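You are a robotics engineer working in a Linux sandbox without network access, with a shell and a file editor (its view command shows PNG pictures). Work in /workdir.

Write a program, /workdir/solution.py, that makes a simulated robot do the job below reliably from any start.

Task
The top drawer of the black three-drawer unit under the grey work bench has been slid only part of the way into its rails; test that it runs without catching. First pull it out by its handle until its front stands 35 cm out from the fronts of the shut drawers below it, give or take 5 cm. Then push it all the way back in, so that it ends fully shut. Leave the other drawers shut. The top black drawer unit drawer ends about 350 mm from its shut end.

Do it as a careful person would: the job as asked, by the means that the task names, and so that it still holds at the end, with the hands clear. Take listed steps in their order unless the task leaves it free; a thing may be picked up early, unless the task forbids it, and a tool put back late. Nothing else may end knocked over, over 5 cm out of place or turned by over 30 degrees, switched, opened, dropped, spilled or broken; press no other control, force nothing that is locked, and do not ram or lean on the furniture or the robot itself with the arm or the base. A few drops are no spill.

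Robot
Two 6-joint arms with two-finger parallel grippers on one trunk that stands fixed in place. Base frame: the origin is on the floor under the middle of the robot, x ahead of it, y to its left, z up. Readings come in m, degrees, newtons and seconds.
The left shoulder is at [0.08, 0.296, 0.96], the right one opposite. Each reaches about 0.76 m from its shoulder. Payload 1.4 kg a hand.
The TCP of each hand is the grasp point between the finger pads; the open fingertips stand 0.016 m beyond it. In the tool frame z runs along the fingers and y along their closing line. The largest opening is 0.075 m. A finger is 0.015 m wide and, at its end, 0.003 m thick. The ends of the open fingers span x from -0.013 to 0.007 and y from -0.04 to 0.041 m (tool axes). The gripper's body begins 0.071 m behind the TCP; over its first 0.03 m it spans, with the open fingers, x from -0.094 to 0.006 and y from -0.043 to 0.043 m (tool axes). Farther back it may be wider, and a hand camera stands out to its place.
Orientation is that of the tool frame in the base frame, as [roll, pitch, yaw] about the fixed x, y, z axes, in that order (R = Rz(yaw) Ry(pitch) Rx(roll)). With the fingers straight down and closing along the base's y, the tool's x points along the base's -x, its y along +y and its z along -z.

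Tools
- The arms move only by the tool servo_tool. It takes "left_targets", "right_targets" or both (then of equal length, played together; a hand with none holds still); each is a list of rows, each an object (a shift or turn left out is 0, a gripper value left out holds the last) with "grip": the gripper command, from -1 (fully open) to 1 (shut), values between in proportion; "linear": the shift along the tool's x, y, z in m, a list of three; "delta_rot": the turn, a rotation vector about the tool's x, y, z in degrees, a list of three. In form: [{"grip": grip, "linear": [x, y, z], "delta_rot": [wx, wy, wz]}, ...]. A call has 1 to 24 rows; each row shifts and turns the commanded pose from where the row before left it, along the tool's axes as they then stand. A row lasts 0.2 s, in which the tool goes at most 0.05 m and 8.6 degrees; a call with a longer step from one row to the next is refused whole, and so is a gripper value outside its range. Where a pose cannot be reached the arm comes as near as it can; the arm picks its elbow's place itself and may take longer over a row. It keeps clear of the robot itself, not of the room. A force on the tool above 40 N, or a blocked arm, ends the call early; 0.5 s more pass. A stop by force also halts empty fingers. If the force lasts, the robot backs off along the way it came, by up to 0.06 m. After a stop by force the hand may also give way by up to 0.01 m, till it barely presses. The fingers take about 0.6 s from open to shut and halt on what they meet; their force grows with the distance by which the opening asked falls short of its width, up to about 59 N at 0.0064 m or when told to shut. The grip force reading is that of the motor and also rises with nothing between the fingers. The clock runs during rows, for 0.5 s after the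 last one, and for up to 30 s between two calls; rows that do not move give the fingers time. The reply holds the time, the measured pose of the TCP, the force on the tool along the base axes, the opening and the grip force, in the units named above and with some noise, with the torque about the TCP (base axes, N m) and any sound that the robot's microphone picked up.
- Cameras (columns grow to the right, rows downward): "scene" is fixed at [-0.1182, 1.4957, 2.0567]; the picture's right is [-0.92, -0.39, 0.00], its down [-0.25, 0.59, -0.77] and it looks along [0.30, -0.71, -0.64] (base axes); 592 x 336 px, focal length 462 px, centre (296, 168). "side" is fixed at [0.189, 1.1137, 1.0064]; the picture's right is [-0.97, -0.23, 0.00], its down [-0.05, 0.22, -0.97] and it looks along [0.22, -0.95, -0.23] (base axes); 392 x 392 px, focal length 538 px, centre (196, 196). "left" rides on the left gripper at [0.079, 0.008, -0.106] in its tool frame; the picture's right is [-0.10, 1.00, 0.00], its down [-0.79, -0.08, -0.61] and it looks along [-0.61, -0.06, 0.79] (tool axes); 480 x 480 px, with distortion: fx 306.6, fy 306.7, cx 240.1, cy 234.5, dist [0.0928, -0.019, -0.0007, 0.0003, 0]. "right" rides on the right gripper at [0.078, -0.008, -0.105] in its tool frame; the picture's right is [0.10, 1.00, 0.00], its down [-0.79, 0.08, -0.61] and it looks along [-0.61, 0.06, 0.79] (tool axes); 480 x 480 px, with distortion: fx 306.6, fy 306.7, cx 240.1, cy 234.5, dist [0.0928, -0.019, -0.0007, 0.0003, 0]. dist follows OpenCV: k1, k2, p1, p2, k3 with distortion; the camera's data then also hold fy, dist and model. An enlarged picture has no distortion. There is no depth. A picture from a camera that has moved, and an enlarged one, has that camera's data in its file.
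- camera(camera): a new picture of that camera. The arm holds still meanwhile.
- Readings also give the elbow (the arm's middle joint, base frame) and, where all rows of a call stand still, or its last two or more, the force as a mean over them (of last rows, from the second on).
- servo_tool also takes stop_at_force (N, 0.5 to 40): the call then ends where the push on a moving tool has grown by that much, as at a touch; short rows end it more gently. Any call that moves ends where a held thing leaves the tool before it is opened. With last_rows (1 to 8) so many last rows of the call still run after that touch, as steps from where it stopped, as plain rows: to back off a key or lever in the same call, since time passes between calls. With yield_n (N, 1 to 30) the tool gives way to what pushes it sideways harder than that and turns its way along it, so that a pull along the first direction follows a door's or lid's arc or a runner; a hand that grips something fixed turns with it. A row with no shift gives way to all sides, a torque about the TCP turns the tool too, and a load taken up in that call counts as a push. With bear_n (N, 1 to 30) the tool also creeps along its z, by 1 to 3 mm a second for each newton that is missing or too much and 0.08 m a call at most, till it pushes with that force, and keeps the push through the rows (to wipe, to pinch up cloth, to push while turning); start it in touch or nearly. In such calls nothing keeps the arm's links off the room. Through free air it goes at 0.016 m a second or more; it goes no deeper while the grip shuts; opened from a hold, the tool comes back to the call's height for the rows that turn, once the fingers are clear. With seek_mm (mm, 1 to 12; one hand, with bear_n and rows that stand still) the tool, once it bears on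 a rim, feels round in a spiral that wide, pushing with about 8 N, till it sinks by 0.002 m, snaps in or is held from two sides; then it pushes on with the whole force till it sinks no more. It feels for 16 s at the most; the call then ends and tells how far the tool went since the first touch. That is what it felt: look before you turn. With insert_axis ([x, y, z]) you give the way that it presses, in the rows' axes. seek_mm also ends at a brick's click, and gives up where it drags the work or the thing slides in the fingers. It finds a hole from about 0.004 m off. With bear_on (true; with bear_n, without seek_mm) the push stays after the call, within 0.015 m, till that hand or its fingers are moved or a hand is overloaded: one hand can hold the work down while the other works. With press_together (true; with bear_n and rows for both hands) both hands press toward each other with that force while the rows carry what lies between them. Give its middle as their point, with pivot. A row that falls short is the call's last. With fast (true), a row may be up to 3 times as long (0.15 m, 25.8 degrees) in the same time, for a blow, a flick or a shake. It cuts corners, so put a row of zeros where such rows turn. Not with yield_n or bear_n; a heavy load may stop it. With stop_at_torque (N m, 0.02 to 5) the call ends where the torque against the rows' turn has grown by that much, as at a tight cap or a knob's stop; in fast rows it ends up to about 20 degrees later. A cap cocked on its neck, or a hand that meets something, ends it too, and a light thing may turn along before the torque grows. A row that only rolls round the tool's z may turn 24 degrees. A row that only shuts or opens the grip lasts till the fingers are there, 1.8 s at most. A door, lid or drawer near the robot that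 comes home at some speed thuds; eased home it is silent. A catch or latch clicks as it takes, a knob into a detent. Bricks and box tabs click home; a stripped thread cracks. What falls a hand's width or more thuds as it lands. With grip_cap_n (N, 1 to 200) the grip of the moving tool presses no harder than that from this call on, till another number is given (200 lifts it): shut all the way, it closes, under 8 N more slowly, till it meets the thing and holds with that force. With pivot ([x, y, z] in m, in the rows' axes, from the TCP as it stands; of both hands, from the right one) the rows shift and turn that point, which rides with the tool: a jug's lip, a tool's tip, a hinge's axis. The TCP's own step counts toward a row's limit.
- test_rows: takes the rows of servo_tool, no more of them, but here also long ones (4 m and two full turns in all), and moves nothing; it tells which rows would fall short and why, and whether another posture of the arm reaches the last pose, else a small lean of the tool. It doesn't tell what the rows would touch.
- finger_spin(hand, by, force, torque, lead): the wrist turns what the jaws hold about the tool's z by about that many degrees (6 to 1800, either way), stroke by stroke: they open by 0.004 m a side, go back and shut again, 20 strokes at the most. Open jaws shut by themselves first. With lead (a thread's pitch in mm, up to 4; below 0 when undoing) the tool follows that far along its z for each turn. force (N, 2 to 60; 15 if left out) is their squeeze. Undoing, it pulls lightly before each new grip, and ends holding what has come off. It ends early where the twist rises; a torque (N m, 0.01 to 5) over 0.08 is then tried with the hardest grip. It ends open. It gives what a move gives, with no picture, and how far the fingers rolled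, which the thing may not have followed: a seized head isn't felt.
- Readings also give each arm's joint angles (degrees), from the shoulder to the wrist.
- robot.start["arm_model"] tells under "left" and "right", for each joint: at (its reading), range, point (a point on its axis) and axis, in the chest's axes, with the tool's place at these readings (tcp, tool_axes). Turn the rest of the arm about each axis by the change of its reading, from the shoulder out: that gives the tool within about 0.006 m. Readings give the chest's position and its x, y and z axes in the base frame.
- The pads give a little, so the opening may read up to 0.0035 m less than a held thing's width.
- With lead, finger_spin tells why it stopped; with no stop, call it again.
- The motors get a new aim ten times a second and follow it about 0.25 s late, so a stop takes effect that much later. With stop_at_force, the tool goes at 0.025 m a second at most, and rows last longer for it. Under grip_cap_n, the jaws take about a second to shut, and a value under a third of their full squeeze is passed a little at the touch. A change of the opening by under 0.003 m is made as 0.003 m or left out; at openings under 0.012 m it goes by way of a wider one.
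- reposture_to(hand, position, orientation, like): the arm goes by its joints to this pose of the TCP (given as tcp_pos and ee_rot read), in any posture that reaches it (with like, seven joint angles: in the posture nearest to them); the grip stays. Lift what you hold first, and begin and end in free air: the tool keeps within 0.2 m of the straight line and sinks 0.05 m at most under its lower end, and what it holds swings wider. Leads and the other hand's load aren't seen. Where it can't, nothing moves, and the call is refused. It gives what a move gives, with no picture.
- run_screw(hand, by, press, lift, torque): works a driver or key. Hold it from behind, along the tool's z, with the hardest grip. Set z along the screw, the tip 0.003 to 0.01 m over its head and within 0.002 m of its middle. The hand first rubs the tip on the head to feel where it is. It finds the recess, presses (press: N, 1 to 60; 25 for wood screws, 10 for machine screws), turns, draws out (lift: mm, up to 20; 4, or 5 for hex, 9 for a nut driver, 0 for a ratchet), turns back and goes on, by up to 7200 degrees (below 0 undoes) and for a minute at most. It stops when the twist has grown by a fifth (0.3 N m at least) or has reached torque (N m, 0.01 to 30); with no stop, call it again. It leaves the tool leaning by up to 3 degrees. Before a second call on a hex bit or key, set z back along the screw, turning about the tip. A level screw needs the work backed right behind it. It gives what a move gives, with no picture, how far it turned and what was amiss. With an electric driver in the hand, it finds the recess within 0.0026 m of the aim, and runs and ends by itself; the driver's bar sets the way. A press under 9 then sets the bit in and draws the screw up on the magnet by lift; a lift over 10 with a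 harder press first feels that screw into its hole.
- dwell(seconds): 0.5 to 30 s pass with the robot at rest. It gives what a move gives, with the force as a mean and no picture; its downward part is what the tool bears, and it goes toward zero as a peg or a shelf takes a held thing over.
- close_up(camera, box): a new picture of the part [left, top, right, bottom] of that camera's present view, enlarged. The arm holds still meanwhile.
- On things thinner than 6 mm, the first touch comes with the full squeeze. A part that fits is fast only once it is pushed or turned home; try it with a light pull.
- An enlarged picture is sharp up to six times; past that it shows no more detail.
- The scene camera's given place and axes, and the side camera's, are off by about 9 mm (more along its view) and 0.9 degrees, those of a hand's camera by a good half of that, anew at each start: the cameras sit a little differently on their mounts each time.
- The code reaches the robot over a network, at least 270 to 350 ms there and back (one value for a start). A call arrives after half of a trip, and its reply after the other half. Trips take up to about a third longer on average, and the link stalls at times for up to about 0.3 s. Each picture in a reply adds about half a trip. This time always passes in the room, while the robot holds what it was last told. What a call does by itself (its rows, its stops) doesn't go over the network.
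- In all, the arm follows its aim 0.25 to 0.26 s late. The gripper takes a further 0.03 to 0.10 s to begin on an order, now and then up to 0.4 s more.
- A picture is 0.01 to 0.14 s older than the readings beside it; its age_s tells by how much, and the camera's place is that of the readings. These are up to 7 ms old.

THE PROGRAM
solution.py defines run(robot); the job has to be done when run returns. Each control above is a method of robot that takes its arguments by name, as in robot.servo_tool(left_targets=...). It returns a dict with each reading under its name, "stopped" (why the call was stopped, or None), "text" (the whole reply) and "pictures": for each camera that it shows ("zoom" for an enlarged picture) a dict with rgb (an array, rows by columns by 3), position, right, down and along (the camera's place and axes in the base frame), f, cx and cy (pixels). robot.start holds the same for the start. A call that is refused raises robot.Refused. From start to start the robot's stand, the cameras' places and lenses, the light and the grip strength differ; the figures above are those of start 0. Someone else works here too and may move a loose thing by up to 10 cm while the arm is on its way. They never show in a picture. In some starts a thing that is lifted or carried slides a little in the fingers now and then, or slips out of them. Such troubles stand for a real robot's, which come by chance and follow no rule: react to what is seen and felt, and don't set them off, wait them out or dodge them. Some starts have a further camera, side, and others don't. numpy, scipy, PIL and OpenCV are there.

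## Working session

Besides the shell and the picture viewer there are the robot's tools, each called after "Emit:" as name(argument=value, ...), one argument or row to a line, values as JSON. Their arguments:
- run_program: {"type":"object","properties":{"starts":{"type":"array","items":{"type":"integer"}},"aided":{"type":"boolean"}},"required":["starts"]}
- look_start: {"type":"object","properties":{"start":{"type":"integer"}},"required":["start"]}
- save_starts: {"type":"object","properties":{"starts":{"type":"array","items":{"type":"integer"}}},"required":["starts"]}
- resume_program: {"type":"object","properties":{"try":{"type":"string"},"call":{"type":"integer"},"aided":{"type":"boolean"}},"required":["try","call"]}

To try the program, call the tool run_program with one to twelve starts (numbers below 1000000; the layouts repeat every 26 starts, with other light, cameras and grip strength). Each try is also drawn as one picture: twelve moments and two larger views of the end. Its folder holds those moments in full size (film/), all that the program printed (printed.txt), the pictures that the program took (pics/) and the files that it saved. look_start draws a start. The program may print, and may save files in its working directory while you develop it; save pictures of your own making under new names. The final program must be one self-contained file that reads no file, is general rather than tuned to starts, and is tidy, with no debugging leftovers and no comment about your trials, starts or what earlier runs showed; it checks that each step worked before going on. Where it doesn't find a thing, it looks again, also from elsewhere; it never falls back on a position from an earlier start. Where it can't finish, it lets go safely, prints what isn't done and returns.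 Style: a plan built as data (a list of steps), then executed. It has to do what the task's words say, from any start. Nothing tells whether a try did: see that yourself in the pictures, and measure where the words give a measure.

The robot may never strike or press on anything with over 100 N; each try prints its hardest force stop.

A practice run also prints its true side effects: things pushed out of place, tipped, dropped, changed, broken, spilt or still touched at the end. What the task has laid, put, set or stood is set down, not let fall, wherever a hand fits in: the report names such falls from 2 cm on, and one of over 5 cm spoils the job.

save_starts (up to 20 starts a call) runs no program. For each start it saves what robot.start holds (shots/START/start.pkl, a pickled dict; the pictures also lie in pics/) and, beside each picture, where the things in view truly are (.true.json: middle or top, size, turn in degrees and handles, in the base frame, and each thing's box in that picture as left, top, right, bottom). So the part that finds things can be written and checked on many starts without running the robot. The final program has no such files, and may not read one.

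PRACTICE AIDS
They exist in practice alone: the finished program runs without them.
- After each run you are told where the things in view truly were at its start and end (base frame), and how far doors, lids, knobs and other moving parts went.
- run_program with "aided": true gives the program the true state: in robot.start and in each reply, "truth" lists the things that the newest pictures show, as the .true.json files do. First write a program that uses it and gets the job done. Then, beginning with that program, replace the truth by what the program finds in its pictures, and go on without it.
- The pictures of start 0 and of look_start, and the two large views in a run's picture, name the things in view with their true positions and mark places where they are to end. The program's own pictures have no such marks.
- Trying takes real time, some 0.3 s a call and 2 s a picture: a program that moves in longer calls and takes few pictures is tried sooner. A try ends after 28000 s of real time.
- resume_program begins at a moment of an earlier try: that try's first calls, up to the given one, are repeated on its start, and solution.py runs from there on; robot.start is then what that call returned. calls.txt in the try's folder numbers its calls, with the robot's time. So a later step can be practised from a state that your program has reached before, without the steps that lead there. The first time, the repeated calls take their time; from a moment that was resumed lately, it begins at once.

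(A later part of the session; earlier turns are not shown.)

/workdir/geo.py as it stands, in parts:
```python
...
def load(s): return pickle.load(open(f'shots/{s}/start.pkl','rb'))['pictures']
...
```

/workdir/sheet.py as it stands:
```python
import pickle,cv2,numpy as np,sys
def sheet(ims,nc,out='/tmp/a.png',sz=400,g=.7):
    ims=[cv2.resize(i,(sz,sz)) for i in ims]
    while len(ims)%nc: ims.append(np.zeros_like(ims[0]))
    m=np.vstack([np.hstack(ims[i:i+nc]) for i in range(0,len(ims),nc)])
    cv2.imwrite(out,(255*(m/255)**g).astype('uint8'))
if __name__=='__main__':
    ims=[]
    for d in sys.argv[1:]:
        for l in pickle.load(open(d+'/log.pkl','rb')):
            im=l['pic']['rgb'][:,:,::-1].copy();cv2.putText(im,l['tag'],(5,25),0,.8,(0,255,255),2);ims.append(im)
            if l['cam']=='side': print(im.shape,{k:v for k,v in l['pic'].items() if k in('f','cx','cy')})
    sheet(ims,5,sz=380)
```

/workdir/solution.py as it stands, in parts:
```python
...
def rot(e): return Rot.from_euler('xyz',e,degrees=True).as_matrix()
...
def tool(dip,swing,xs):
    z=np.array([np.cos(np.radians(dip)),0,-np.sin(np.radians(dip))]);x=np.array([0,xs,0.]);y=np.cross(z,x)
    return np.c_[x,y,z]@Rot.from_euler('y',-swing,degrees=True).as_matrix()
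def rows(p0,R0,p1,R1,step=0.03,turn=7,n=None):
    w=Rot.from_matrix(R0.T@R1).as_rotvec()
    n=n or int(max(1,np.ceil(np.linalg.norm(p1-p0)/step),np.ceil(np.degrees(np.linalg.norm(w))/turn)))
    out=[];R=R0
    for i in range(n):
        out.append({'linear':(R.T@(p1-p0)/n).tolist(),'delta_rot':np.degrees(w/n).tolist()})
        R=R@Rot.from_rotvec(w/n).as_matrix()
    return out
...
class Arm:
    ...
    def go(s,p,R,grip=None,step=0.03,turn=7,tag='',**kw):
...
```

```bash
cd /workdir && cat ev.py ev2.py kin.py; cat solution.py | tail -40; python3 sheet.py runs/009_start5
```

```text
import pickle,sys,time
from vis import *
from sheet import sheet
np.set_printoptions(precision=1,suppress=True)
def draw(pic,s,im,col):
    u,v=project(pic,s.ends)
    for a,b in zip(u,v): cv2.circle(im,(int(a*16),int(b*16)),40,col,1,cv2.LINE_AA,4)
ims=[]
for d in sys.argv[1:]:
    L=pickle.load(open(d+'/log.pkl','rb'));H=np.array(L[1]['truth'][0]['handles'][0])
    for l in L:
        if l['tag'] not in('S','V1','V2','V3','hover'):continue
        p=l['pic'];im=p['rgb'][:,:,::-1].copy();t=time.time()
        s=find_handle(p,[.25,-.25,.48],[.62,.25,.70]) if l['tag']=='S' else find_handle(p,H-.05,H+.05)
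        out=f"{d[-7:]} {l['tag']:5} {l['cam']:5}"
        if s: 
            e=s.ends[1]-s.ends[0]
            out+=f" {s.score:.2f} {(place(s)-H)*1000} yaw {np.degrees(np.arctan2(-e[0],e[1])):.1f} len {np.linalg.norm(e)*1000:.0f}";draw(p,s,im,(0,0,255))
        if l['tag']in('V2','V3'):
            s=find_handle(p,H+[0,-.08,-.5],H+[.4,.08,-.12])
            if s: out+=f" LOW {s.score:.2f} {(place(s)-H)*1000}";draw(p,s,im,(0,255,0))
        print(out,f'{time.time()-t:.1f}s');ims.append(im)
sheet(ims,6,sz=320)
import pickle,sys,time
from vis import *
ims=[]
for d in sys.argv[1:]:
    L=pickle.load(open(d+'/log.pkl','rb'));H=np.array(L[1]['truth'][0]['handles'][0])
    col=[]
    for l in L:
        if l['tag'] not in('V1','V3','hover'):continue
        p=l['pic']
        for box in [(H-.05,H+.05)]+([(H+[0,-.08,-.5],H+[.4,.08,-.12])] if l['tag']=='V3' else []):
            s=find_handle(p,*box);e=s.ends[1]-s.ends[0];k=np.linalg.norm(e)/.16
            v,_=plan_view(p,p['rgb'].mean(2).astype('float32'),s.ends.mean(0),np.arctan2(-e[0],e[1]),np.arange(-30,100)*.0005*k,np.arange(-200,201)*.0005*k)
            v=cv2.cvtColor((255*(v/255)**.7).astype('uint8'),cv2.COLOR_GRAY2BGR)
            for c in(40,360): v[:12,c]=(0,0,255)
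            for c in(72,328): v[-12:,c]=(0,255,0)
            v[30,:25]=v[30,-25:]=(0,0,255)
            col.append(v)
    ims.append(np.vstack(col))
cv2.imwrite('/tmp/b.png',np.hstack(ims))
import pickle,numpy as np
from scipy.spatial.transform import Rotation as Rot
from scipy.optimize import least_squares
st=pickle.load(open('shots/0/start.pkl','rb'))
M=st['arm_model']
def fk(hand,q,full=False):
    m=M[hand]; R=np.eye(3); t=np.array([0,0,0.96]); pts=[]
    for i in range(7):
        a=np.array(m['axis'][i]);p=np.array(m['point'][i])
        pts.append(R@p+t)
        if np.linalg.norm(a)<.5: continue
        Ri=Rot.from_rotvec(a/np.linalg.norm(a)*np.radians(q[i]-m['at'][i])).as_matrix()
        t=t+R@(p-Ri@p); R=R@Ri
    P=R@np.array(m['tcp'])+t; Rt=R@np.array(m['tool_axes']).T
    return (P,Rt,pts) if full else (P,Rt)
def ik(hand,P,R,q0=None):
    m=M[hand]; idx=[0,1,3,4,5,6]
    lo=np.array([m['range'][i][0] for i in idx]);hi=np.array([m['range'][i][1] for i in idx])
    def full(x):
        q=np.zeros(7);q[idx]=x;return q
    def res(x):
        p,r=fk(hand,full(x)); return np.r_[(p-P)*1000,np.degrees(Rot.from_matrix(r@R.T).as_rotvec())*3]
    best=None
    for x0 in ([np.array(q0)[idx]] if q0 is not None else [])+[np.array([30,60,90,0,90,s]) for s in(-90,0,90)]:
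        s=least_squares(res,np.clip(x0,lo+.1,hi-.1),bounds=(lo,hi))
        if best is None or s.cost<best.cost: best=s
        if best.cost<.01: break
    return full(best.x),np.sqrt(2*best.cost)
def tool(dip,yaw,xsign):
    # dip below the horizontal, tool x along xsign*y
    z=np.array([np.cos(np.radians(dip)),0,-np.sin(np.radians(dip))]);x=np.array([0,xsign,0.]);y=np.cross(z,x)
    return Rot.from_euler('z',yaw,degrees=True).as_matrix()@np.c_[x,y,z]
if __name__=='__main__':
    np.set_printoptions(precision=2,suppress=True,linewidth=200)
    for xs in(1,-1):
      for dip in(20,35,50,65):
        print('xs',xs,'dip',dip)
        for y in (-0.03,0.03):
          for x in(0.2,0.3,0.45,0.56,0.67):
            q,e=ik('left',np.array([x,y,0.588]),tool(dip,0,xs))
            P,R,pts=fk('left',q,True)
            print('  ',x,y,q.round(0),round(e,1),'elbow',pts[3],'wrist',pts[4])
    n=n or int(max(1,np.ceil(np.linalg.norm(p1-p0)/step),np.ceil(np.degrees(np.linalg.norm(w))/turn)))
    out=[];R=R0
    for i in range(n):
        out.append({'linear':(R.T@(p1-p0)/n).tolist(),'delta_rot':np.degrees(w/n).tolist()})
        R=R@Rot.from_rotvec(w/n).as_matrix()
    return out
def brief(r,h,tag=''):
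    print(tag,r['clock'],r[h+'_tcp_pos'],r[h+'_ee_rot'],'F',r[h+'_force'],'w',r[h+'_grip_width'],r[h+'_grip_force'],r[h+'_joint angles'],r['stopped'],list(r['pictures']))
class Arm:
    def __init__(s,robot,h):
        s.robot=robot;s.h=h;s.r=robot.start;s.p,s.R=pose(s.r,h)
    def go(s,p,R,grip=None,step=0.03,turn=7,tag='',**kw):
        p=np.array(p,float);rs=rows(s.p,s.R,p,R,step,turn)
        if grip is not None: rs[0]['grip']=grip
        for i in range(0,len(rs),24):
            s.r=s.robot.servo_tool(**{s.h+'_targets':rs[i:i+24]},**kw)
            if s.r['stopped']:break
        s.p,s.R=p,R
        mp,mR=pose(s.r,s.h)
        extra={k:v for k,v in s.r.items() if not k.startswith(('left_','right_','chest')) and k not in('text','pictures','truth','clock','stopped') and 'allow' not in k}
        print(tag,s.r['clock'],'p',mp,'err',((mp-p)*1000).round(0),np.degrees(Rot.from_matrix(mR@R.T).as_rotvec()).round(1),'F',s.r[s.h+'_force'],'w',s.r[s.h+'_grip_width'],s.r[s.h+'_grip_force'],np.round(s.r[s.h+'_joint angles']),s.r['stopped'],extra)
        if s.r['stopped'] or any('out of reach' in k for k in s.r): raise StopIteration
        return s.r
LOG=[]
def snap(robot,cam,arm=None,box=None,tag=''):
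    r=robot.close_up(camera=cam,box=box) if box else robot.camera(camera=cam)
    p=list(r['pictures'].values())[0]
    LOG.append(dict(cam=cam,pic=p,tag=tag,truth=r.get('truth'),read={k:v for k,v in arm.r.items() if k!='pictures'} if arm else None))
    pickle.dump(LOG,open('log.pkl','wb'))
    return p
def zoom_at(robot,cam,X,half,tag=''):
    p=robot.start['pictures'][cam];d=np.array(X)-p['position'];z=d@p['along']
    u=p['cx']+p['f']*(d@p['right'])/z;v=p['cy']+p['f']*(d@p['down'])/z
    H,W=p['rgb'].shape[:2];u=np.clip(u,half,W-half);v=np.clip(v,half,H-half)
    return snap(robot,cam,None,[int(u-half),int(v-half),int(u+half),int(v+half)],tag)
def run(robot):
    print(robot.start['text'][:1200])
    robot.start['pictures']={c:snap(robot,c) for c in('scene','side','right')}
    zoom_at(robot,'side',[.25,-.04,.66],50);zoom_at(robot,'scene',[.25,-.02,.66],50);zoom_at(robot,'scene',[.2,-.02,.83],70)
    print(' '*1500)
(392, 392, 3) {'f': 538.5, 'cx': 196.0, 'cy': 196.0}
(392, 392, 3) {'f': 2110.9, 'cx': 548.8, 'cy': -43.1}
```

```bash
cd /workdir && python3 -c "
import pickle,cv2,numpy as np
from sheet import sheet
L=pickle.load(open('runs/009_start5/log.pkl','rb'))
sheet([l['pic']['rgb'][:,:,::-1].copy() for l in L],3,sz=560)
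"; cat runs/008_start5/printed.txt | cut -c1-260
```

```text
S 1.3 p [0.3424 0.1215 0.857 ] err [ 2.  2. -3.] [-0.3  0.4 -0.1] F [4.2, -1.0, -1.1] w 0.0 39.7 [ 30.  21.   0. 108.  45.  94.  30.] None {}
S 2.8 p [ 0.3396 -0.1214  0.8566] err [-0. -1. -3.] [0.1 0.6 0.1] F [3.8, 2.1, -0.4] w 0.0 33.4 [ 31.  21.   0. 108.  45.  94.  30.] None {}
park 6.5 p [0.3295 0.3302 0.9174] err [-1.  0. -3.] [0.2 0.2 0.4] F [-3.1, -1.3, -1.9] w 0.0 39.2 [ -5.  11.   0. 107.  62.  90.  -5.] None {}
A0 10.0 p [ 0.2632 -0.058   0.8909] err [ 0.  2. -1.] [ 0.7  0.2 -0.8] F [0.6, 1.8, -0.2] w 0.0598 0.1 [ 64.  23.   0. 102.  58. 111. -23.] None {}
A1 12.4 p [ 0.3026 -0.0573  0.7716] err [-1.  3.  3.] [ 0.6  0.2 -0.1] F [-1.3, -1.8, 1.3] w 0.0598 0.2 [ 58.  40.   0. 106.  35. 111. -29.] None {}
A2 14.7 p [ 0.3357 -0.0596  0.6647] err [-2.  0.  1.] [ 0.4  0.3 -0.1] F [-2.5, -2.4, 3.1] w 0.0598 0.1 [ 54.  60.   0. 100.  20. 111. -34.] None {}
via 16.7 p [ 0.2754 -0.0631  0.6643] err [-2. -3. -4.] [-0.6  1.   0.2] F [3.9, 3.8, -5.4] w 0.0 39.9 [ 62.  57.   0. 108.  19. 111. -26.] None {}
B0 18.2 p [ 0.2765 -0.0599  0.5909] err [-0.  0.  3.] [0.3 0.4 0.2] F [-0.9, -2.1, 3.3] w 0.0 39.6 [ 62.  71.   0. 101.  10. 111. -26.] None {}
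B1 20.1 p [ 0.2773 -0.0579  0.5409] err [0. 2. 3.] [0.4 0.4 0.1] F [-0.9, -1.7, 3.2] w 0.0 38.8 [ 62.  81.   0.  93.   8. 111. -26.] None {}
up 22.5 p [ 0.2764 -0.0597  0.6638] err [-1.  0. -4.] [-0.1  0.7  0.1] F [0.9, 2.1, -3.3] w 0.0 39.1 [ 62.  57.   0. 108.  18. 111. -26.] None {}
hover 24.1 p [ 0.3455 -0.0469  0.6403] err [-1.  3.  5.] [-0.1 -0.6  0. ] F [-3.4, -2.4, 4.5] w 0.038 0.1 [ 52.  59.   0. 107.   2. 105. -40.] None {}
at 26.9 p [ 0.361  -0.0487  0.5928] err [-1.  1.  5.] [-0.1 -0.4  0. ] F [-2.5, -1.8, 3.0] w 0.038 0.0 [ 50.  69.   0. 100.  -2. 104. -42.] None {}
shut 28.2 p [ 0.3548 -0.0497  0.5902] err [-7.  0.  2.] [ 0.6  1.  -2.7] F [-0.6, 2.8, 2.7] w 0.0119 50.9 [ 50.  70.   0. 100.  -0. 103. -39.] None {}
every row is in reach
pull dip 71 31.4 p [ 0.3232 -0.046   0.5903] err [11.  4.  0.] [ 2.2 -2.  -2.4] F [5.7, 0.6, -2.5] w 0.0119 51.0 [ 55.  68.   0. 108.  -9. 106. -34.] None {}
pull dip 76 34.9 p [ 0.2804 -0.0451  0.5892] err [18.  1. -1.] [ 1.3 -4.5 -2.8] F [4.6, 0.2, -3.4] w 0.0119 51.1 [ 60.  67.   0. 112.  -8. 106. -28.] None {}
pull dip 90 40.8 p [ 0.2426 -0.0438  0.5888] err [31.  1. -0.] [ 0.3 -7.6 -2.4] F [5.6, -0.8, 0.7] w 0.0119 50.7 [ 61.  66.   0. 111.   0.  96. -26.] None {}
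pull dip 104 48.4 p [ 0.2186 -0.0438  0.5884] err [46.  0. -0.] [  0.4 -12.6  -1.7] F [-3.6, -22.0, 9.8] w 0.0119 51.2 [ 61.  66.   0. 110.   4.  89. -27.] None {}
pull dip 109 54.9 p [ 0.2177 -0.0422  0.5887] err [61.  2.  0.] [  0.8 -16.3  -1. ] F [-4.8, -32.4, 19.2] w 0.0121 51.0 [ 61.  66.   0. 109.   5.  88. -28.] None {}
pull dip 114 61.6 p [ 0.2236 -0.0457  0.5899] err [82. -3.  1.] [ -0.3 -23.8  -1.8] F [-0.3, -1.1, 0.9] w 0.0119 51.1 [ 61.  66.   0. 110.   5.  90. -27.] stopped in row 3 (right hand): the force on the tool passed its limit at 46 N (the readings are from afte
abort
```

View /tmp/a.png

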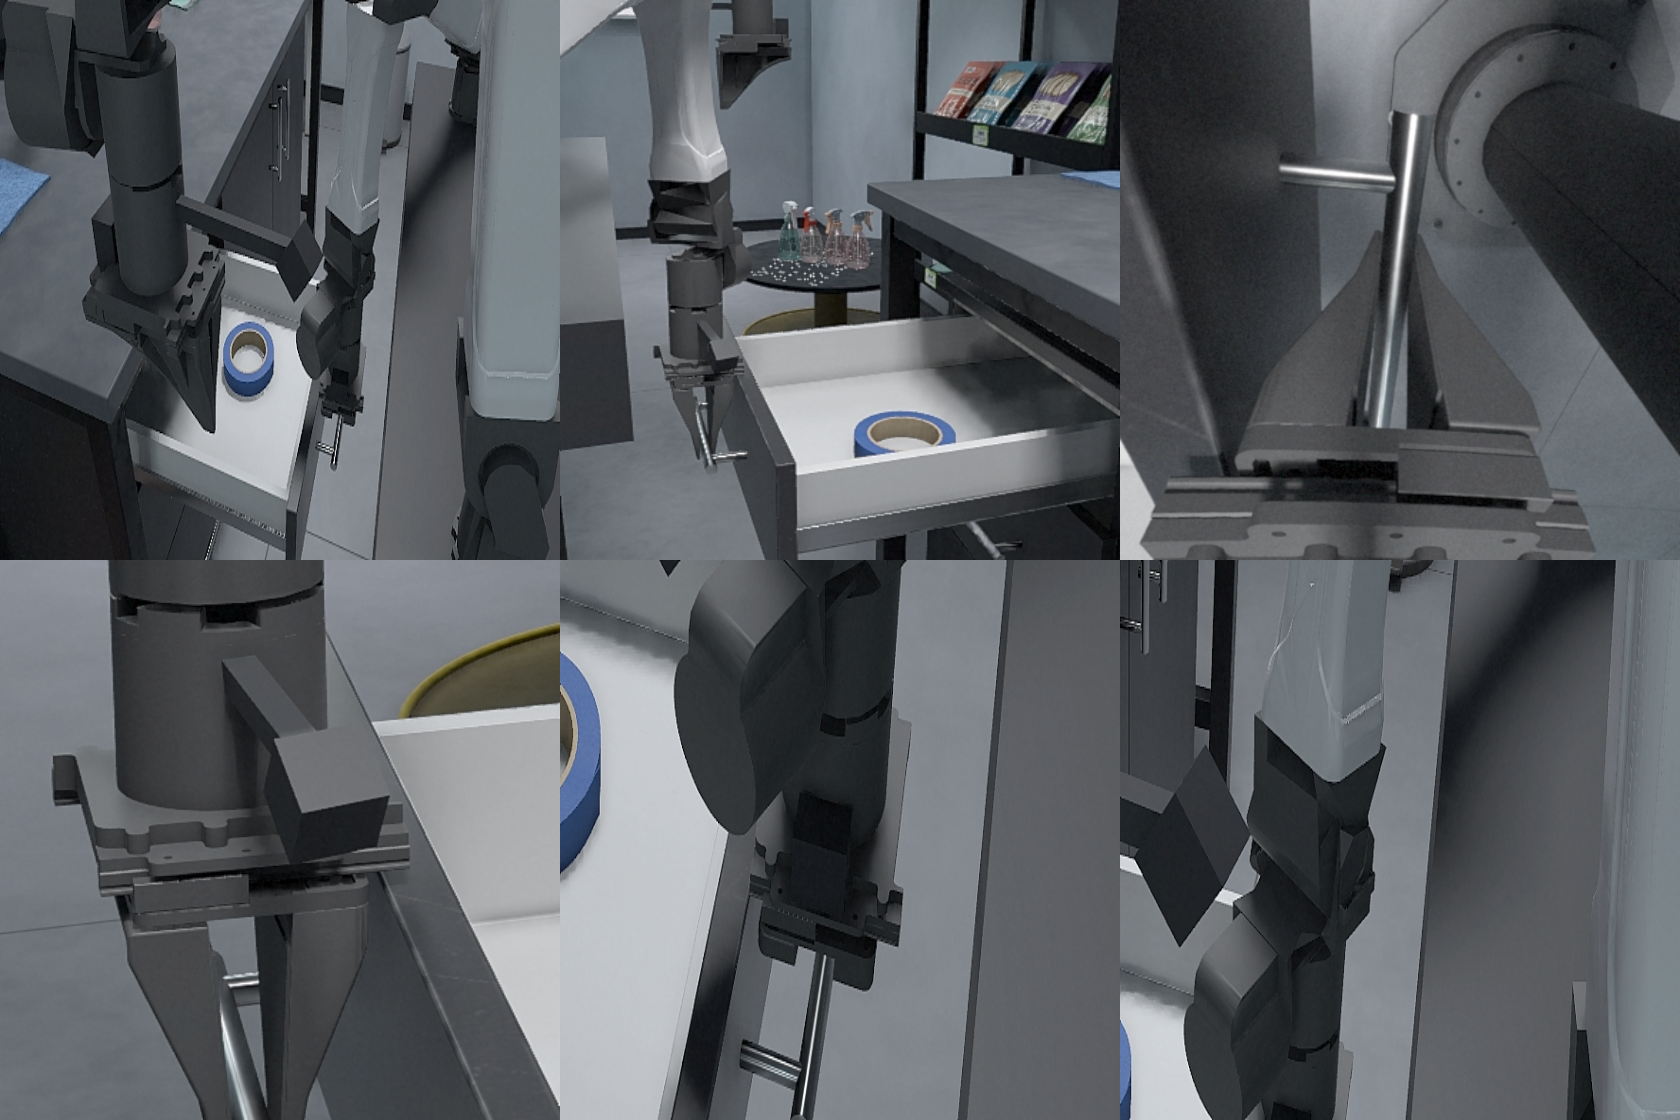

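```bash
cd /workdir && cp common.txt solution.py && cat >> solution.py <<'EOF'
def run(robot):
    a=Arm(robot,'left');b=Arm(robot,'right')
    b.go([0.33,-0.33,0.92],rot([180,0,180]),tag='park')
    first=True
    for xs in (1,-1):
      for y in (-0.06,0.0,0.06,0.11):
        out=[]
        for sw in (-45,-30,-20,-10,0,15,30,50,70):
            R=tool(82,sw,xs);p0=np.array([0.33,y,0.592])
            pre=rows(a.p,a.R,p0,R,n=3)
            t=robot.test_rows(left_targets=pre)
            if 'fall short' in t['text']: out.append('  -- ');continue
            lo,hi=0.17,0.33
            for k in range(6):
                m=(lo+hi)/2
                t=robot.test_rows(left_targets=pre+rows(p0,R,np.array([m,y,0.592]),R,n=16))
                if 'fall short' in t['text']:
                    lo=m
                    if first: print(t['text'],[k for k in t]);first=False
                else: hi=m
            out.append(f'{hi:.3f}')
        print(xs,f'{y:5}',' '.join(out))
EOF
```

```text
(no output)
```

Emit:
run_program(
  starts=[5],
  aided=true,
)

```text
start 5: the program ran to its end; ended at 116 s after 289 calls; force stops 0; side effects: none; picture: runs/010_start5/film.png
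truly, at the start (base frame, m): top black drawer unit drawer middle [0.614, -0.03, 0.571], slid to 0.2 (shut 0.0, open 0.485); masking tape middle [0.578, -0.08, 0.565], turned -90.0 degrees
truly, at the end (base frame, m): top black drawer unit drawer middle [0.614, -0.03, 0.571], slid to 0.2 (shut 0.0, open 0.485); masking tape middle [0.578, -0.08, 0.565], turned -90.0 degrees
truly, parts that move: top black drawer unit drawer slides from 0 (shut) to 485 (open) mm: 200 at the start, 200 to 200 on the way, 200 at the end
park 1.9 p [ 0.3324 -0.3276  0.9174] err [ 2.  2. -3.] [ 0.1 -0.1 -0.1] F [4.2, 1.0, 0.8] w 0.0751 0.1 [ -5.  11.   0. 106.  62.  90.  -5.] None {}
left hand would fall short: row 17, 18, 19 (row 17: the arm would meet the robot's body; short by 0.006 m and 0.0 degrees; no clear posture reaches the last pose from here; it does with the tool turned by [0.0, 15.0, 3.0] degrees about the base axes) ['stopped', 'text', 'left hand would fall short', 'truth', 'pictures']
1 -0.06   --    --    --  0.228 0.235 0.242 0.250 0.258 0.283
1   0.0   --    --  0.223 0.228 0.235 0.242 0.253 0.263 0.300
1  0.06   --  0.213 0.223 0.228 0.235 0.245 0.255 0.265 0.290
1  0.11 0.205 0.210 0.220 0.228 0.237 0.247 0.255 0.265 0.253
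-1 -0.06   --    --    --    --    --    --    --    --    -- 
-1   0.0   --    --    --    --    --    --    --    --    -- 
-1  0.06 0.290 0.315   --    --    --    --    --    --    -- 
-1  0.11 0.210 0.245 0.247 0.295   --    --    --    --    --
```

```bash
cd /workdir && cat > sh2.py <<'EOF'
import pickle,cv2,numpy as np,sys
from sheet import sheet
tags=sys.argv[1].split(',');ims=[]
for d in sys.argv[2:]:
    for l in pickle.load(open(d+'/log.pkl','rb')):
        if l['tag'] in tags:
            im=l['pic']['rgb'][:,:,::-1].copy();cv2.putText(im,d.split('start')[-1]+' '+l['tag'],(5,25),0,.8,(0,255,255),2);ims.append(im)
n=len(ims)//len(sys.argv[2:]);n=n if n>=4 else 4
sheet(ims,n,sz=min(480,1920//n))
EOF
python3 sh2.py A0,A1,A2,B0,B1,check runs/008_start{5,7,9,10}
```

```text
(no output)
```

View /tmp/a.png

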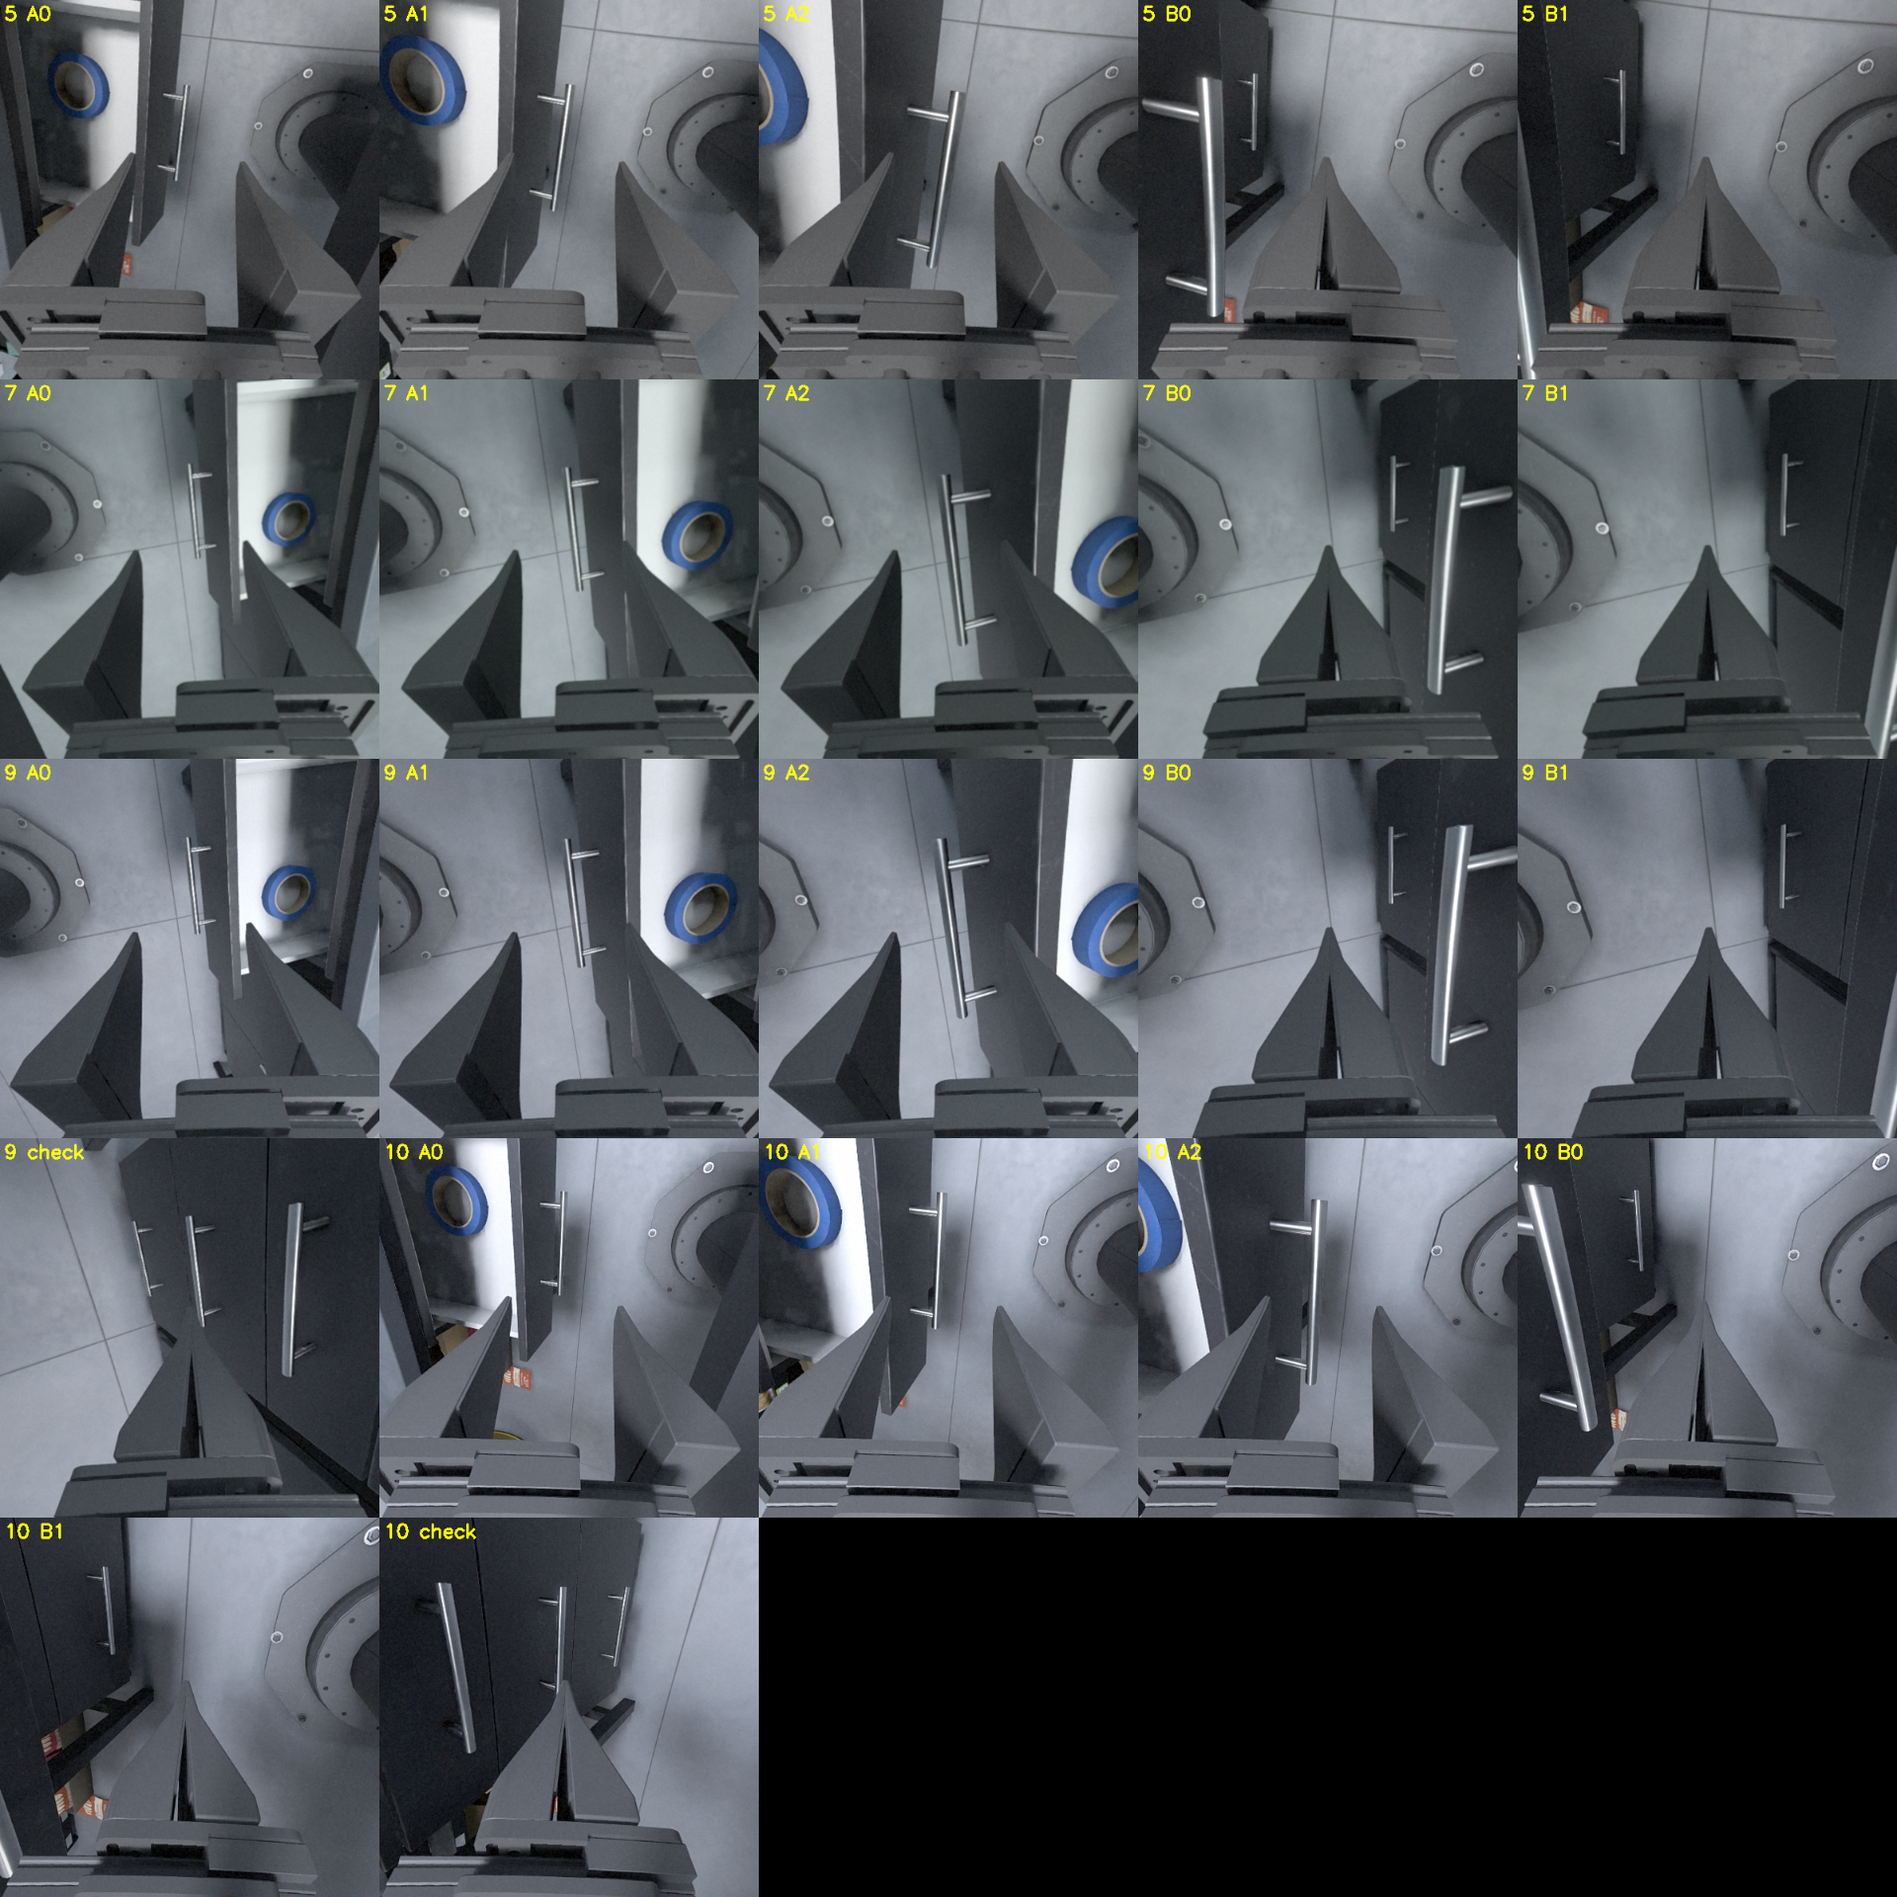

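```bash
cd /workdir && cat > vis.py <<'EOF'
from collections import namedtuple
import cv2
import numpy as np
from scipy import ndimage
from scipy.optimize import least_squares
from scipy.spatial.transform import Rotation

BAR_LENGTH, BAR_RADIUS, POST_SPAN, POST_RADIUS = 0.168, 0.006, 0.128, 0.004
Sighting = namedtuple("Sighting", "eye joints score")


def project(picture, points):
    """Pixel columns and rows of base-frame points."""
    rays = points - picture["position"]
    depth = np.maximum(rays @ picture["along"], 1e-3)
    x = np.clip(rays @ picture["right"] / depth, -1.3, 1.3)
    y = np.clip(rays @ picture["down"] / depth, -1.3, 1.3)
    k1, k2, p1, p2, k3 = picture.get("dist", np.zeros(5))
    r2 = x * x + y * y
    gain = 1 + r2 * (k1 + r2 * (k2 + r2 * k3))
    u = x * gain + 2 * p1 * x * y + p2 * (r2 + 2 * x * x)
    v = y * gain + 2 * p2 * x * y + p1 * (r2 + 2 * y * y)
    return picture["cx"] + picture["f"] * u, picture["cy"] + picture.get("fy", picture["f"]) * v


def plan_view(picture, shade, origin, yaw, xs, ys):
    """The picture laid on the level plane through origin, and where that is in view."""
    c, s = np.cos(yaw), np.sin(yaw)
    points = origin + xs[:, None, None] * [c, s, 0] + ys[None, :, None] * [-s, c, 0]
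    u, v = (a.astype(np.float32) for a in project(picture, points))
    seen = (u >= 0) & (u <= shade.shape[1] - 1) & (v >= 0) & (v <= 0.78 * shade.shape[0])
    return cv2.remap(shade, u, v, cv2.INTER_LINEAR, borderMode=cv2.BORDER_REPLICATE), seen


def ridges(image, axis):
    """How clearly each cell is a thin bright line across this axis, from 0 to 1."""
    rise = [image - np.maximum(np.roll(image, k, axis), np.roll(image, -k, axis)) for k in (2, 4)]
    rise = np.maximum(np.maximum(*rise), 0)
    return rise / (rise + 0.3)


def match_handle(picture, shade, low, high):
    """Best fit of a bar on two posts with its middle in a box: score, middle and yaw."""
    cell, rim = 0.0025, 0.12
    half, post = round(BAR_LENGTH / 2 / cell), round(POST_SPAN / 2 / cell)
    xs = np.arange(low[0] - 0.05, high[0] + 0.05, cell)
    ys = np.arange(low[1] - rim, high[1] + rim, cell)
    inside = np.outer((xs >= low[0]) & (xs <= high[0]), (ys >= low[1]) & (ys <= high[1]))
    eye_z = picture["position"][2]
    best = (0.0, None, None)
    for drop in np.exp(np.arange(np.log(max(eye_z - high[2], 0.06)), np.log(eye_z - low[2]), 0.03)):
        blur = max(0.6, 0.4 * cell * picture["f"] / drop)
        view, seen = plan_view(picture, cv2.GaussianBlur(shade, (0, 0), blur), np.array([0, 0, eye_z - drop]), 0, xs, ys)
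        bars = ndimage.maximum_filter1d(ridges(cv2.blur(view, (5, 1)), 0), 3, 0) * seen
        posts = ndimage.maximum_filter1d(ridges(cv2.blur(view, (1, 3)), 1), 3, 1) * seen
        i, j = np.nonzero(inside & (bars > 0.2))
        if not len(i):
            continue
        for slope in np.arange(-0.21, 0.22, 0.03):
            def at(layer, back, along):
                return layer[i + round(back - slope * along), j + round(along + slope * back)]
            stretches = np.array_split(np.arange(3 - half, half - 2, 3), 3)
            bar = np.min([np.mean([at(bars, 0, k) for k in part], 0) for part in stretches], 0)
            beyond = np.mean([at(bars, 0, k) for k in (-half - 8, -half - 4, half + 4, half + 8)], 0)
            legs = np.min([np.mean([at(posts, b, k) for b in (6, 8, 10)], 0) for k in (-post, post)], 0)
            between = np.mean([at(posts, 8, k) for k in range(8 - post, post - 7, 4)], 0)
            score = np.sqrt(np.maximum(bar - 0.7 * beyond, 0) * np.maximum(legs - between, 0))
            score *= at(seen, 0, -half - 2) & at(seen, 0, half + 2)
            k = np.argmax(score)
            if score[k] > best[0]:
                best = (float(score[k]), np.array([xs[i[k]], ys[j[k]], eye_z - drop]), np.arctan(slope))
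    return best


def band_middle(places, contrast, width):
    """Middle of the band of this width in which a profile differs most from its background."""
    cells = width / (places[1] - places[0])
    marks = ndimage.uniform_filter1d(np.minimum(np.abs(contrast), CAP), int(cells) | 1, mode="constant")
    return places[np.argmax(ndimage.gaussian_filter1d(marks, cells / 8))]
CAP=0.4

def trace_joints(picture, shade, middle, yaw):
    """Sharpens a match to the two points where the posts join the bar."""
    xs, ys = np.arange(-80, 81) * 0.00025, np.arange(-110, 111) * 0.001
    on_bar, off_bar = np.abs(ys) < 0.45 * BAR_LENGTH, np.abs(ys) > 0.55 * BAR_LENGTH
    def sharpness(turn):
        return np.sum(np.diff(plan_view(picture, shade, middle, turn, xs[::3], ys[on_bar])[0].mean(1)) ** 2)
    yaw = max(yaw + np.arange(-0.06, 0.061, 0.003), key=sharpness)
    inward, along = np.array([np.cos(yaw), np.sin(yaw), 0]), np.array([-np.sin(yaw), np.cos(yaw), 0])
    sight = middle - picture["position"]
    view = plan_view(picture, shade, middle, yaw, xs, ys)[0]
    contrast = np.median(view[:, on_bar], 1) - np.median(view[:, off_bar], 1)
    middle = middle + inward * band_middle(xs, contrast, 2 * BAR_RADIUS * np.hypot(1, sight @ inward / sight[2]))
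    joints = []
    for side in (-0.5, 0.5):
        places = side * POST_SPAN + 0.8 * xs
        profile = plan_view(picture, shade, middle, yaw, np.linspace(0.014, 0.03, 17), places)[0].mean(0)
        width = 2 * POST_RADIUS * np.hypot(1, (sight @ along + side * POST_SPAN) / sight[2])
        joints.append(middle + along * band_middle(places, profile - np.median(np.r_[profile[:30], profile[-30:]]), width))
    return np.array(joints)


def find_handle(picture, low, high):
    shade = np.log(picture["rgb"].astype(np.float32).mean(2) + 10)
    score, middle, yaw = match_handle(picture, shade, low, high)
    if middle is None:
        return None
    eye = np.array(picture["position"])
    rays = trace_joints(picture, shade, middle, yaw) - eye
    return Sighting(eye, eye + rays * POST_SPAN / np.linalg.norm(rays[1] - rays[0]), score)
EOF
cat > ev.py <<'EOF'
import pickle,sys,time
from vis import *
from sheet import sheet
np.set_printoptions(precision=1,suppress=True,floatmode='fixed',sign=' ')
def patch(p,s):
    e=s.joints[1]-s.joints[0]
    v,_=plan_view(p,p['rgb'].mean(2).astype('float32'),s.joints.mean(0),np.arctan2(-e[0],e[1]),np.arange(-30,80)*.0005,np.arange(-200,201)*.0005)
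    v=cv2.cvtColor((255*(v/255)**.7).astype('uint8'),cv2.COLOR_GRAY2BGR)
    for c in(32,368): v[:12,c]=(0,0,255)
    for c in(72,328): v[-12:,c]=(0,255,0)
    v[30,:25]=v[30,-25:]=(0,0,255)
    return v
cols=[];ALL={}
for d in sys.argv[1:]:
    L=pickle.load(open(d+'/log.pkl','rb'));H=np.array(L[1]['truth'][0]['handles'][0]);col=[];ALL[d]={'H':H}
    for l in L:
        t=l['tag'];p=l['pic'];jobs=[]
        if t=='S': jobs=[('top',H,[.25,-.25,.48],[.62,.25,.70])]
        if t in('A0','A1','A2','B0','hover','V1','V2','V3'): jobs=[('top',H,H-.05,H+.05)]
        if t in('B0','B1','V3'): jobs+=[('low',H+[.2,0,-.398],H+[0,-.08,-.5],H+[.4,.08,-.12])]
        for n,T,lo,hi in jobs:
            t0=time.time();s=find_handle(p,lo,hi);out=f"{d[-7:]} {t:5} {l['cam']:5} {n}"
            if s:
                e=s.joints[1]-s.joints[0]
                out+=f" {s.score:.2f} {(s.joints.mean(0)-T)*1000} yaw {np.degrees(np.arctan2(-e[0],e[1])):.1f}"
                ALL[d][t,n]=(tuple(s),l['read'],l['cam'])
            col.append(patch(p,s) if s else np.zeros((110,401,3),'uint8'))
            print(out,f'{time.time()-t0:.1f}s')
    cols.append(np.vstack(col))
pickle.dump(ALL,open('/tmp/all.pkl','wb'))
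cv2.imwrite('/tmp/a.png',np.hstack(cols[:4]))
if len(cols)>4: cv2.imwrite('/tmp/b.png',np.hstack(cols[4:]))
EOF
python3 ev.py runs/008_start*
```

```text
_start1 S     left  top 0.67 [ -8.4  17.8 -17.7] yaw -2.2 0.3s
_start1 S     right top 0.67 [-9.2 12.6 18.8] yaw -4.3 0.3s
_start1 A0    right top 0.70 [-19.9  11.4   9.8] yaw -4.1 0.1s
_start1 A1    right top 0.71 [-16.6   8.0  12.3] yaw -4.3 0.1s
_start1 A2    right top 0.66 [ 3.4  3.8  9.6] yaw -4.1 0.1s
_start1 B0    right top 0.77 [-13.7  -1.4   9.8] yaw -5.8 0.2s
_start1 B0    right low 0.71 [-14.1   7.4  -3.2] yaw -5.2 0.3s
_start1 B1    right low 0.72 [-17.4   4.3  -0.1] yaw -5.5 0.3s
_start1 hover right top 0.64 [  1.2   2.6  11.3] yaw -3.9 0.2s
start10 S     left  top 0.67 [  3.4 -10.5   0.8] yaw -2.1 0.3s
start10 S     right top 0.71 [-15.9 -13.5  -2.1] yaw 1.2 0.3s
start10 A0    right top 0.73 [ -2.9 -13.2   2.2] yaw 1.7 0.1s
start10 A1    right top 0.75 [-3.1 -9.7  5.6] yaw 1.4 0.1s
start10 A2    right top 0.73 [-5.6 -5.0  6.7] yaw 1.4 0.1s
start10 B0    right top 0.60 [ 7.0  0.2  4.4] yaw 2.8 0.2s
start10 B0    right low 0.73 [ -0.8 -12.1  -7.2] yaw 1.7 0.3s
start10 B1    right low 0.71 [ -0.8 -11.0  -6.6] yaw 1.9 0.3s
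start10 hover right top 0.71 [-4.8 -4.4  4.1] yaw 1.2 0.2s
start14 S     right top 0.76 [-18.8   2.6  -5.0] yaw 1.5 0.3s
start14 S     left  top 0.72 [ -0.7 -13.0  10.5] yaw 1.0 0.3s
start14 A0    left  top 0.61 [-12.1 -20.6  13.9] yaw 0.9 0.1s
start14 A1    left  top 0.65 [  8.0 -15.6  13.8] yaw 1.0 0.1s
start14 A2    left  top 0.67 [  5.6 -13.6   8.5] yaw 1.0 0.1s
start14 B0    left  top 0.18 [ -0.8 -17.2  -3.3] yaw 2.2 0.2s
start14 B0    left  low 0.74 [  1.4 -27.5   5.2] yaw 1.4 0.3s
start14 B1    left  low 0.73 [ -2.8 -25.9   7.6] yaw 1.7 0.3s
start14 hover left  top 0.53 [ 3.6 -9.2 12.5] yaw -3.4 0.2s
start17 S     left  top 0.76 [ -9.6 -12.2  11.4] yaw -0.5 0.3s
start17 S     right top 0.77 [-4.8 25.9 27.2] yaw -1.5 0.3s
start17 A0    right top 0.70 [-0.2 33.9 17.4] yaw -0.7 0.1s
start17 A1    right top 0.71 [-17.3  23.0  16.1] yaw -0.9 0.1s
start17 A2    right top 0.64 [  1.8  13.7  13.7] yaw -0.5 0.1s
start17 B0    right top 0.26 [-0.2 17.7 -8.0] yaw -3.4 0.2s
start17 B0    right low 0.73 [-11.3  46.6   7.8] yaw -2.1 0.3s
start17 B1    right low 0.71 [-13.7  42.0   9.4] yaw -2.6 0.3s
start17 hover right top 0.41 [-2.2  0.4 26.4] yaw 0.2 0.3s
_start3 S     right top 0.76 [-14.9 -12.9  -4.9] yaw -1.5 0.3s
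_start3 S     left  top 0.76 [ 8.6  2.0  3.0] yaw 3.4 0.3s
_start3 A0    left  top 0.66 [-1.5 -6.5  9.0] yaw 3.3 0.1s
_start3 A1    left  top 0.67 [13.6 -4.2  6.9] yaw 3.6 0.1s
_start3 A2    left  top 0.68 [11.8 -4.7  4.3] yaw 3.6 0.1s
_start3 B0    left  top 0.73 [-4.9 -4.4  7.5] yaw 4.3 0.2s
_start3 B0    left  low 0.74 [ 6.0 -5.0  5.9] yaw 3.8 0.3s
_start3 B1    left  low 0.74 [ 6.0 -4.3  1.6] yaw 4.1 0.3s
_start3 hover left  top 0.41 [ 1.5 -6.7  2.6] yaw 3.4 0.2s
_start5 S     left  top 0.66 [-14.9  -6.3   5.8] yaw 0.7 0.3s
_start5 S     right top 0.68 [  0.1  17.3  18.0] yaw -2.9 0.3s
_start5 A0    right top 0.71 [-10.7  29.5  17.1] yaw -3.1 0.1s
_start5 A1    right top 0.71 [  8.1  19.3  16.5] yaw -3.3 0.1s
_start5 A2    right top 0.60 [  4.4  12.7  14.3] yaw -3.1 0.1s
_start5 B0    right top 0.31 [ -0.5  18.4 -19.2] yaw -5.1 0.2s
_start5 B0    right low 0.74 [-2.4 31.1 16.4] yaw -4.3 0.3s
_start5 B1    right low 0.74 [-5.7 28.0 14.1] yaw -4.6 0.3s
_start5 hover right top 0.59 [  1.5   9.8  17.2] yaw -3.1 0.2s
_start7 S     right top 0.76 [-19.8 -23.0 -16.1] yaw 0.3 0.4s
_start7 S     left  top 0.71 [ -8.1 -16.0  17.8] yaw 1.2 0.3s
_start7 A0    left  top 0.63 [-21.7 -24.7   9.7] yaw 0.9 0.1s
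_start7 A1    left  top 0.67 [  1.4 -19.0  11.5] yaw 1.0 0.1s
_start7 A2    left  top 0.67 [  1.5 -14.7   8.9] yaw 1.0 0.1s
_start7 B0    left  top 0.20 [  8.5 -21.5 -16.1] yaw 2.6 0.2s
_start7 B0    left  low 0.72 [-14.4 -32.8  -3.1] yaw 1.5 0.3s
_start7 B1    left  low 0.74 [-17.4 -30.7  -1.0] yaw 1.7 0.3s
_start7 hover left  top 0.57 [  2.2 -12.3  13.3] yaw 0.9 0.2s
_start9 S     right top 0.75 [-11.1  -9.7 -12.0] yaw 2.4 0.3s
_start9 S     left  top 0.76 [ -9.1 -13.1  19.9] yaw 2.6 0.3s
_start9 A0    left  top 0.68 [-23.6 -14.9  14.5] yaw 1.7 0.1s
_start9 A1    left  top 0.68 [  0.8 -10.2  12.3] yaw 2.1 0.1s
_start9 A2    left  top 0.67 [ 1.5 -7.4 11.4] yaw 2.1 0.1s
_start9 B0    left  top 0.16 [ 55.1 -23.1 -58.1] yaw 3.3 0.2s
_start9 B0    left  low 0.73 [-18.1 -17.6   1.8] yaw 2.4 0.3s
_start9 B1    left  low 0.71 [-16.3 -16.2  -1.0] yaw 2.6 0.3s
_start9 hover left  top 0.31 [-4.3  1.7 18.4] yaw 1.7 0.2s
```

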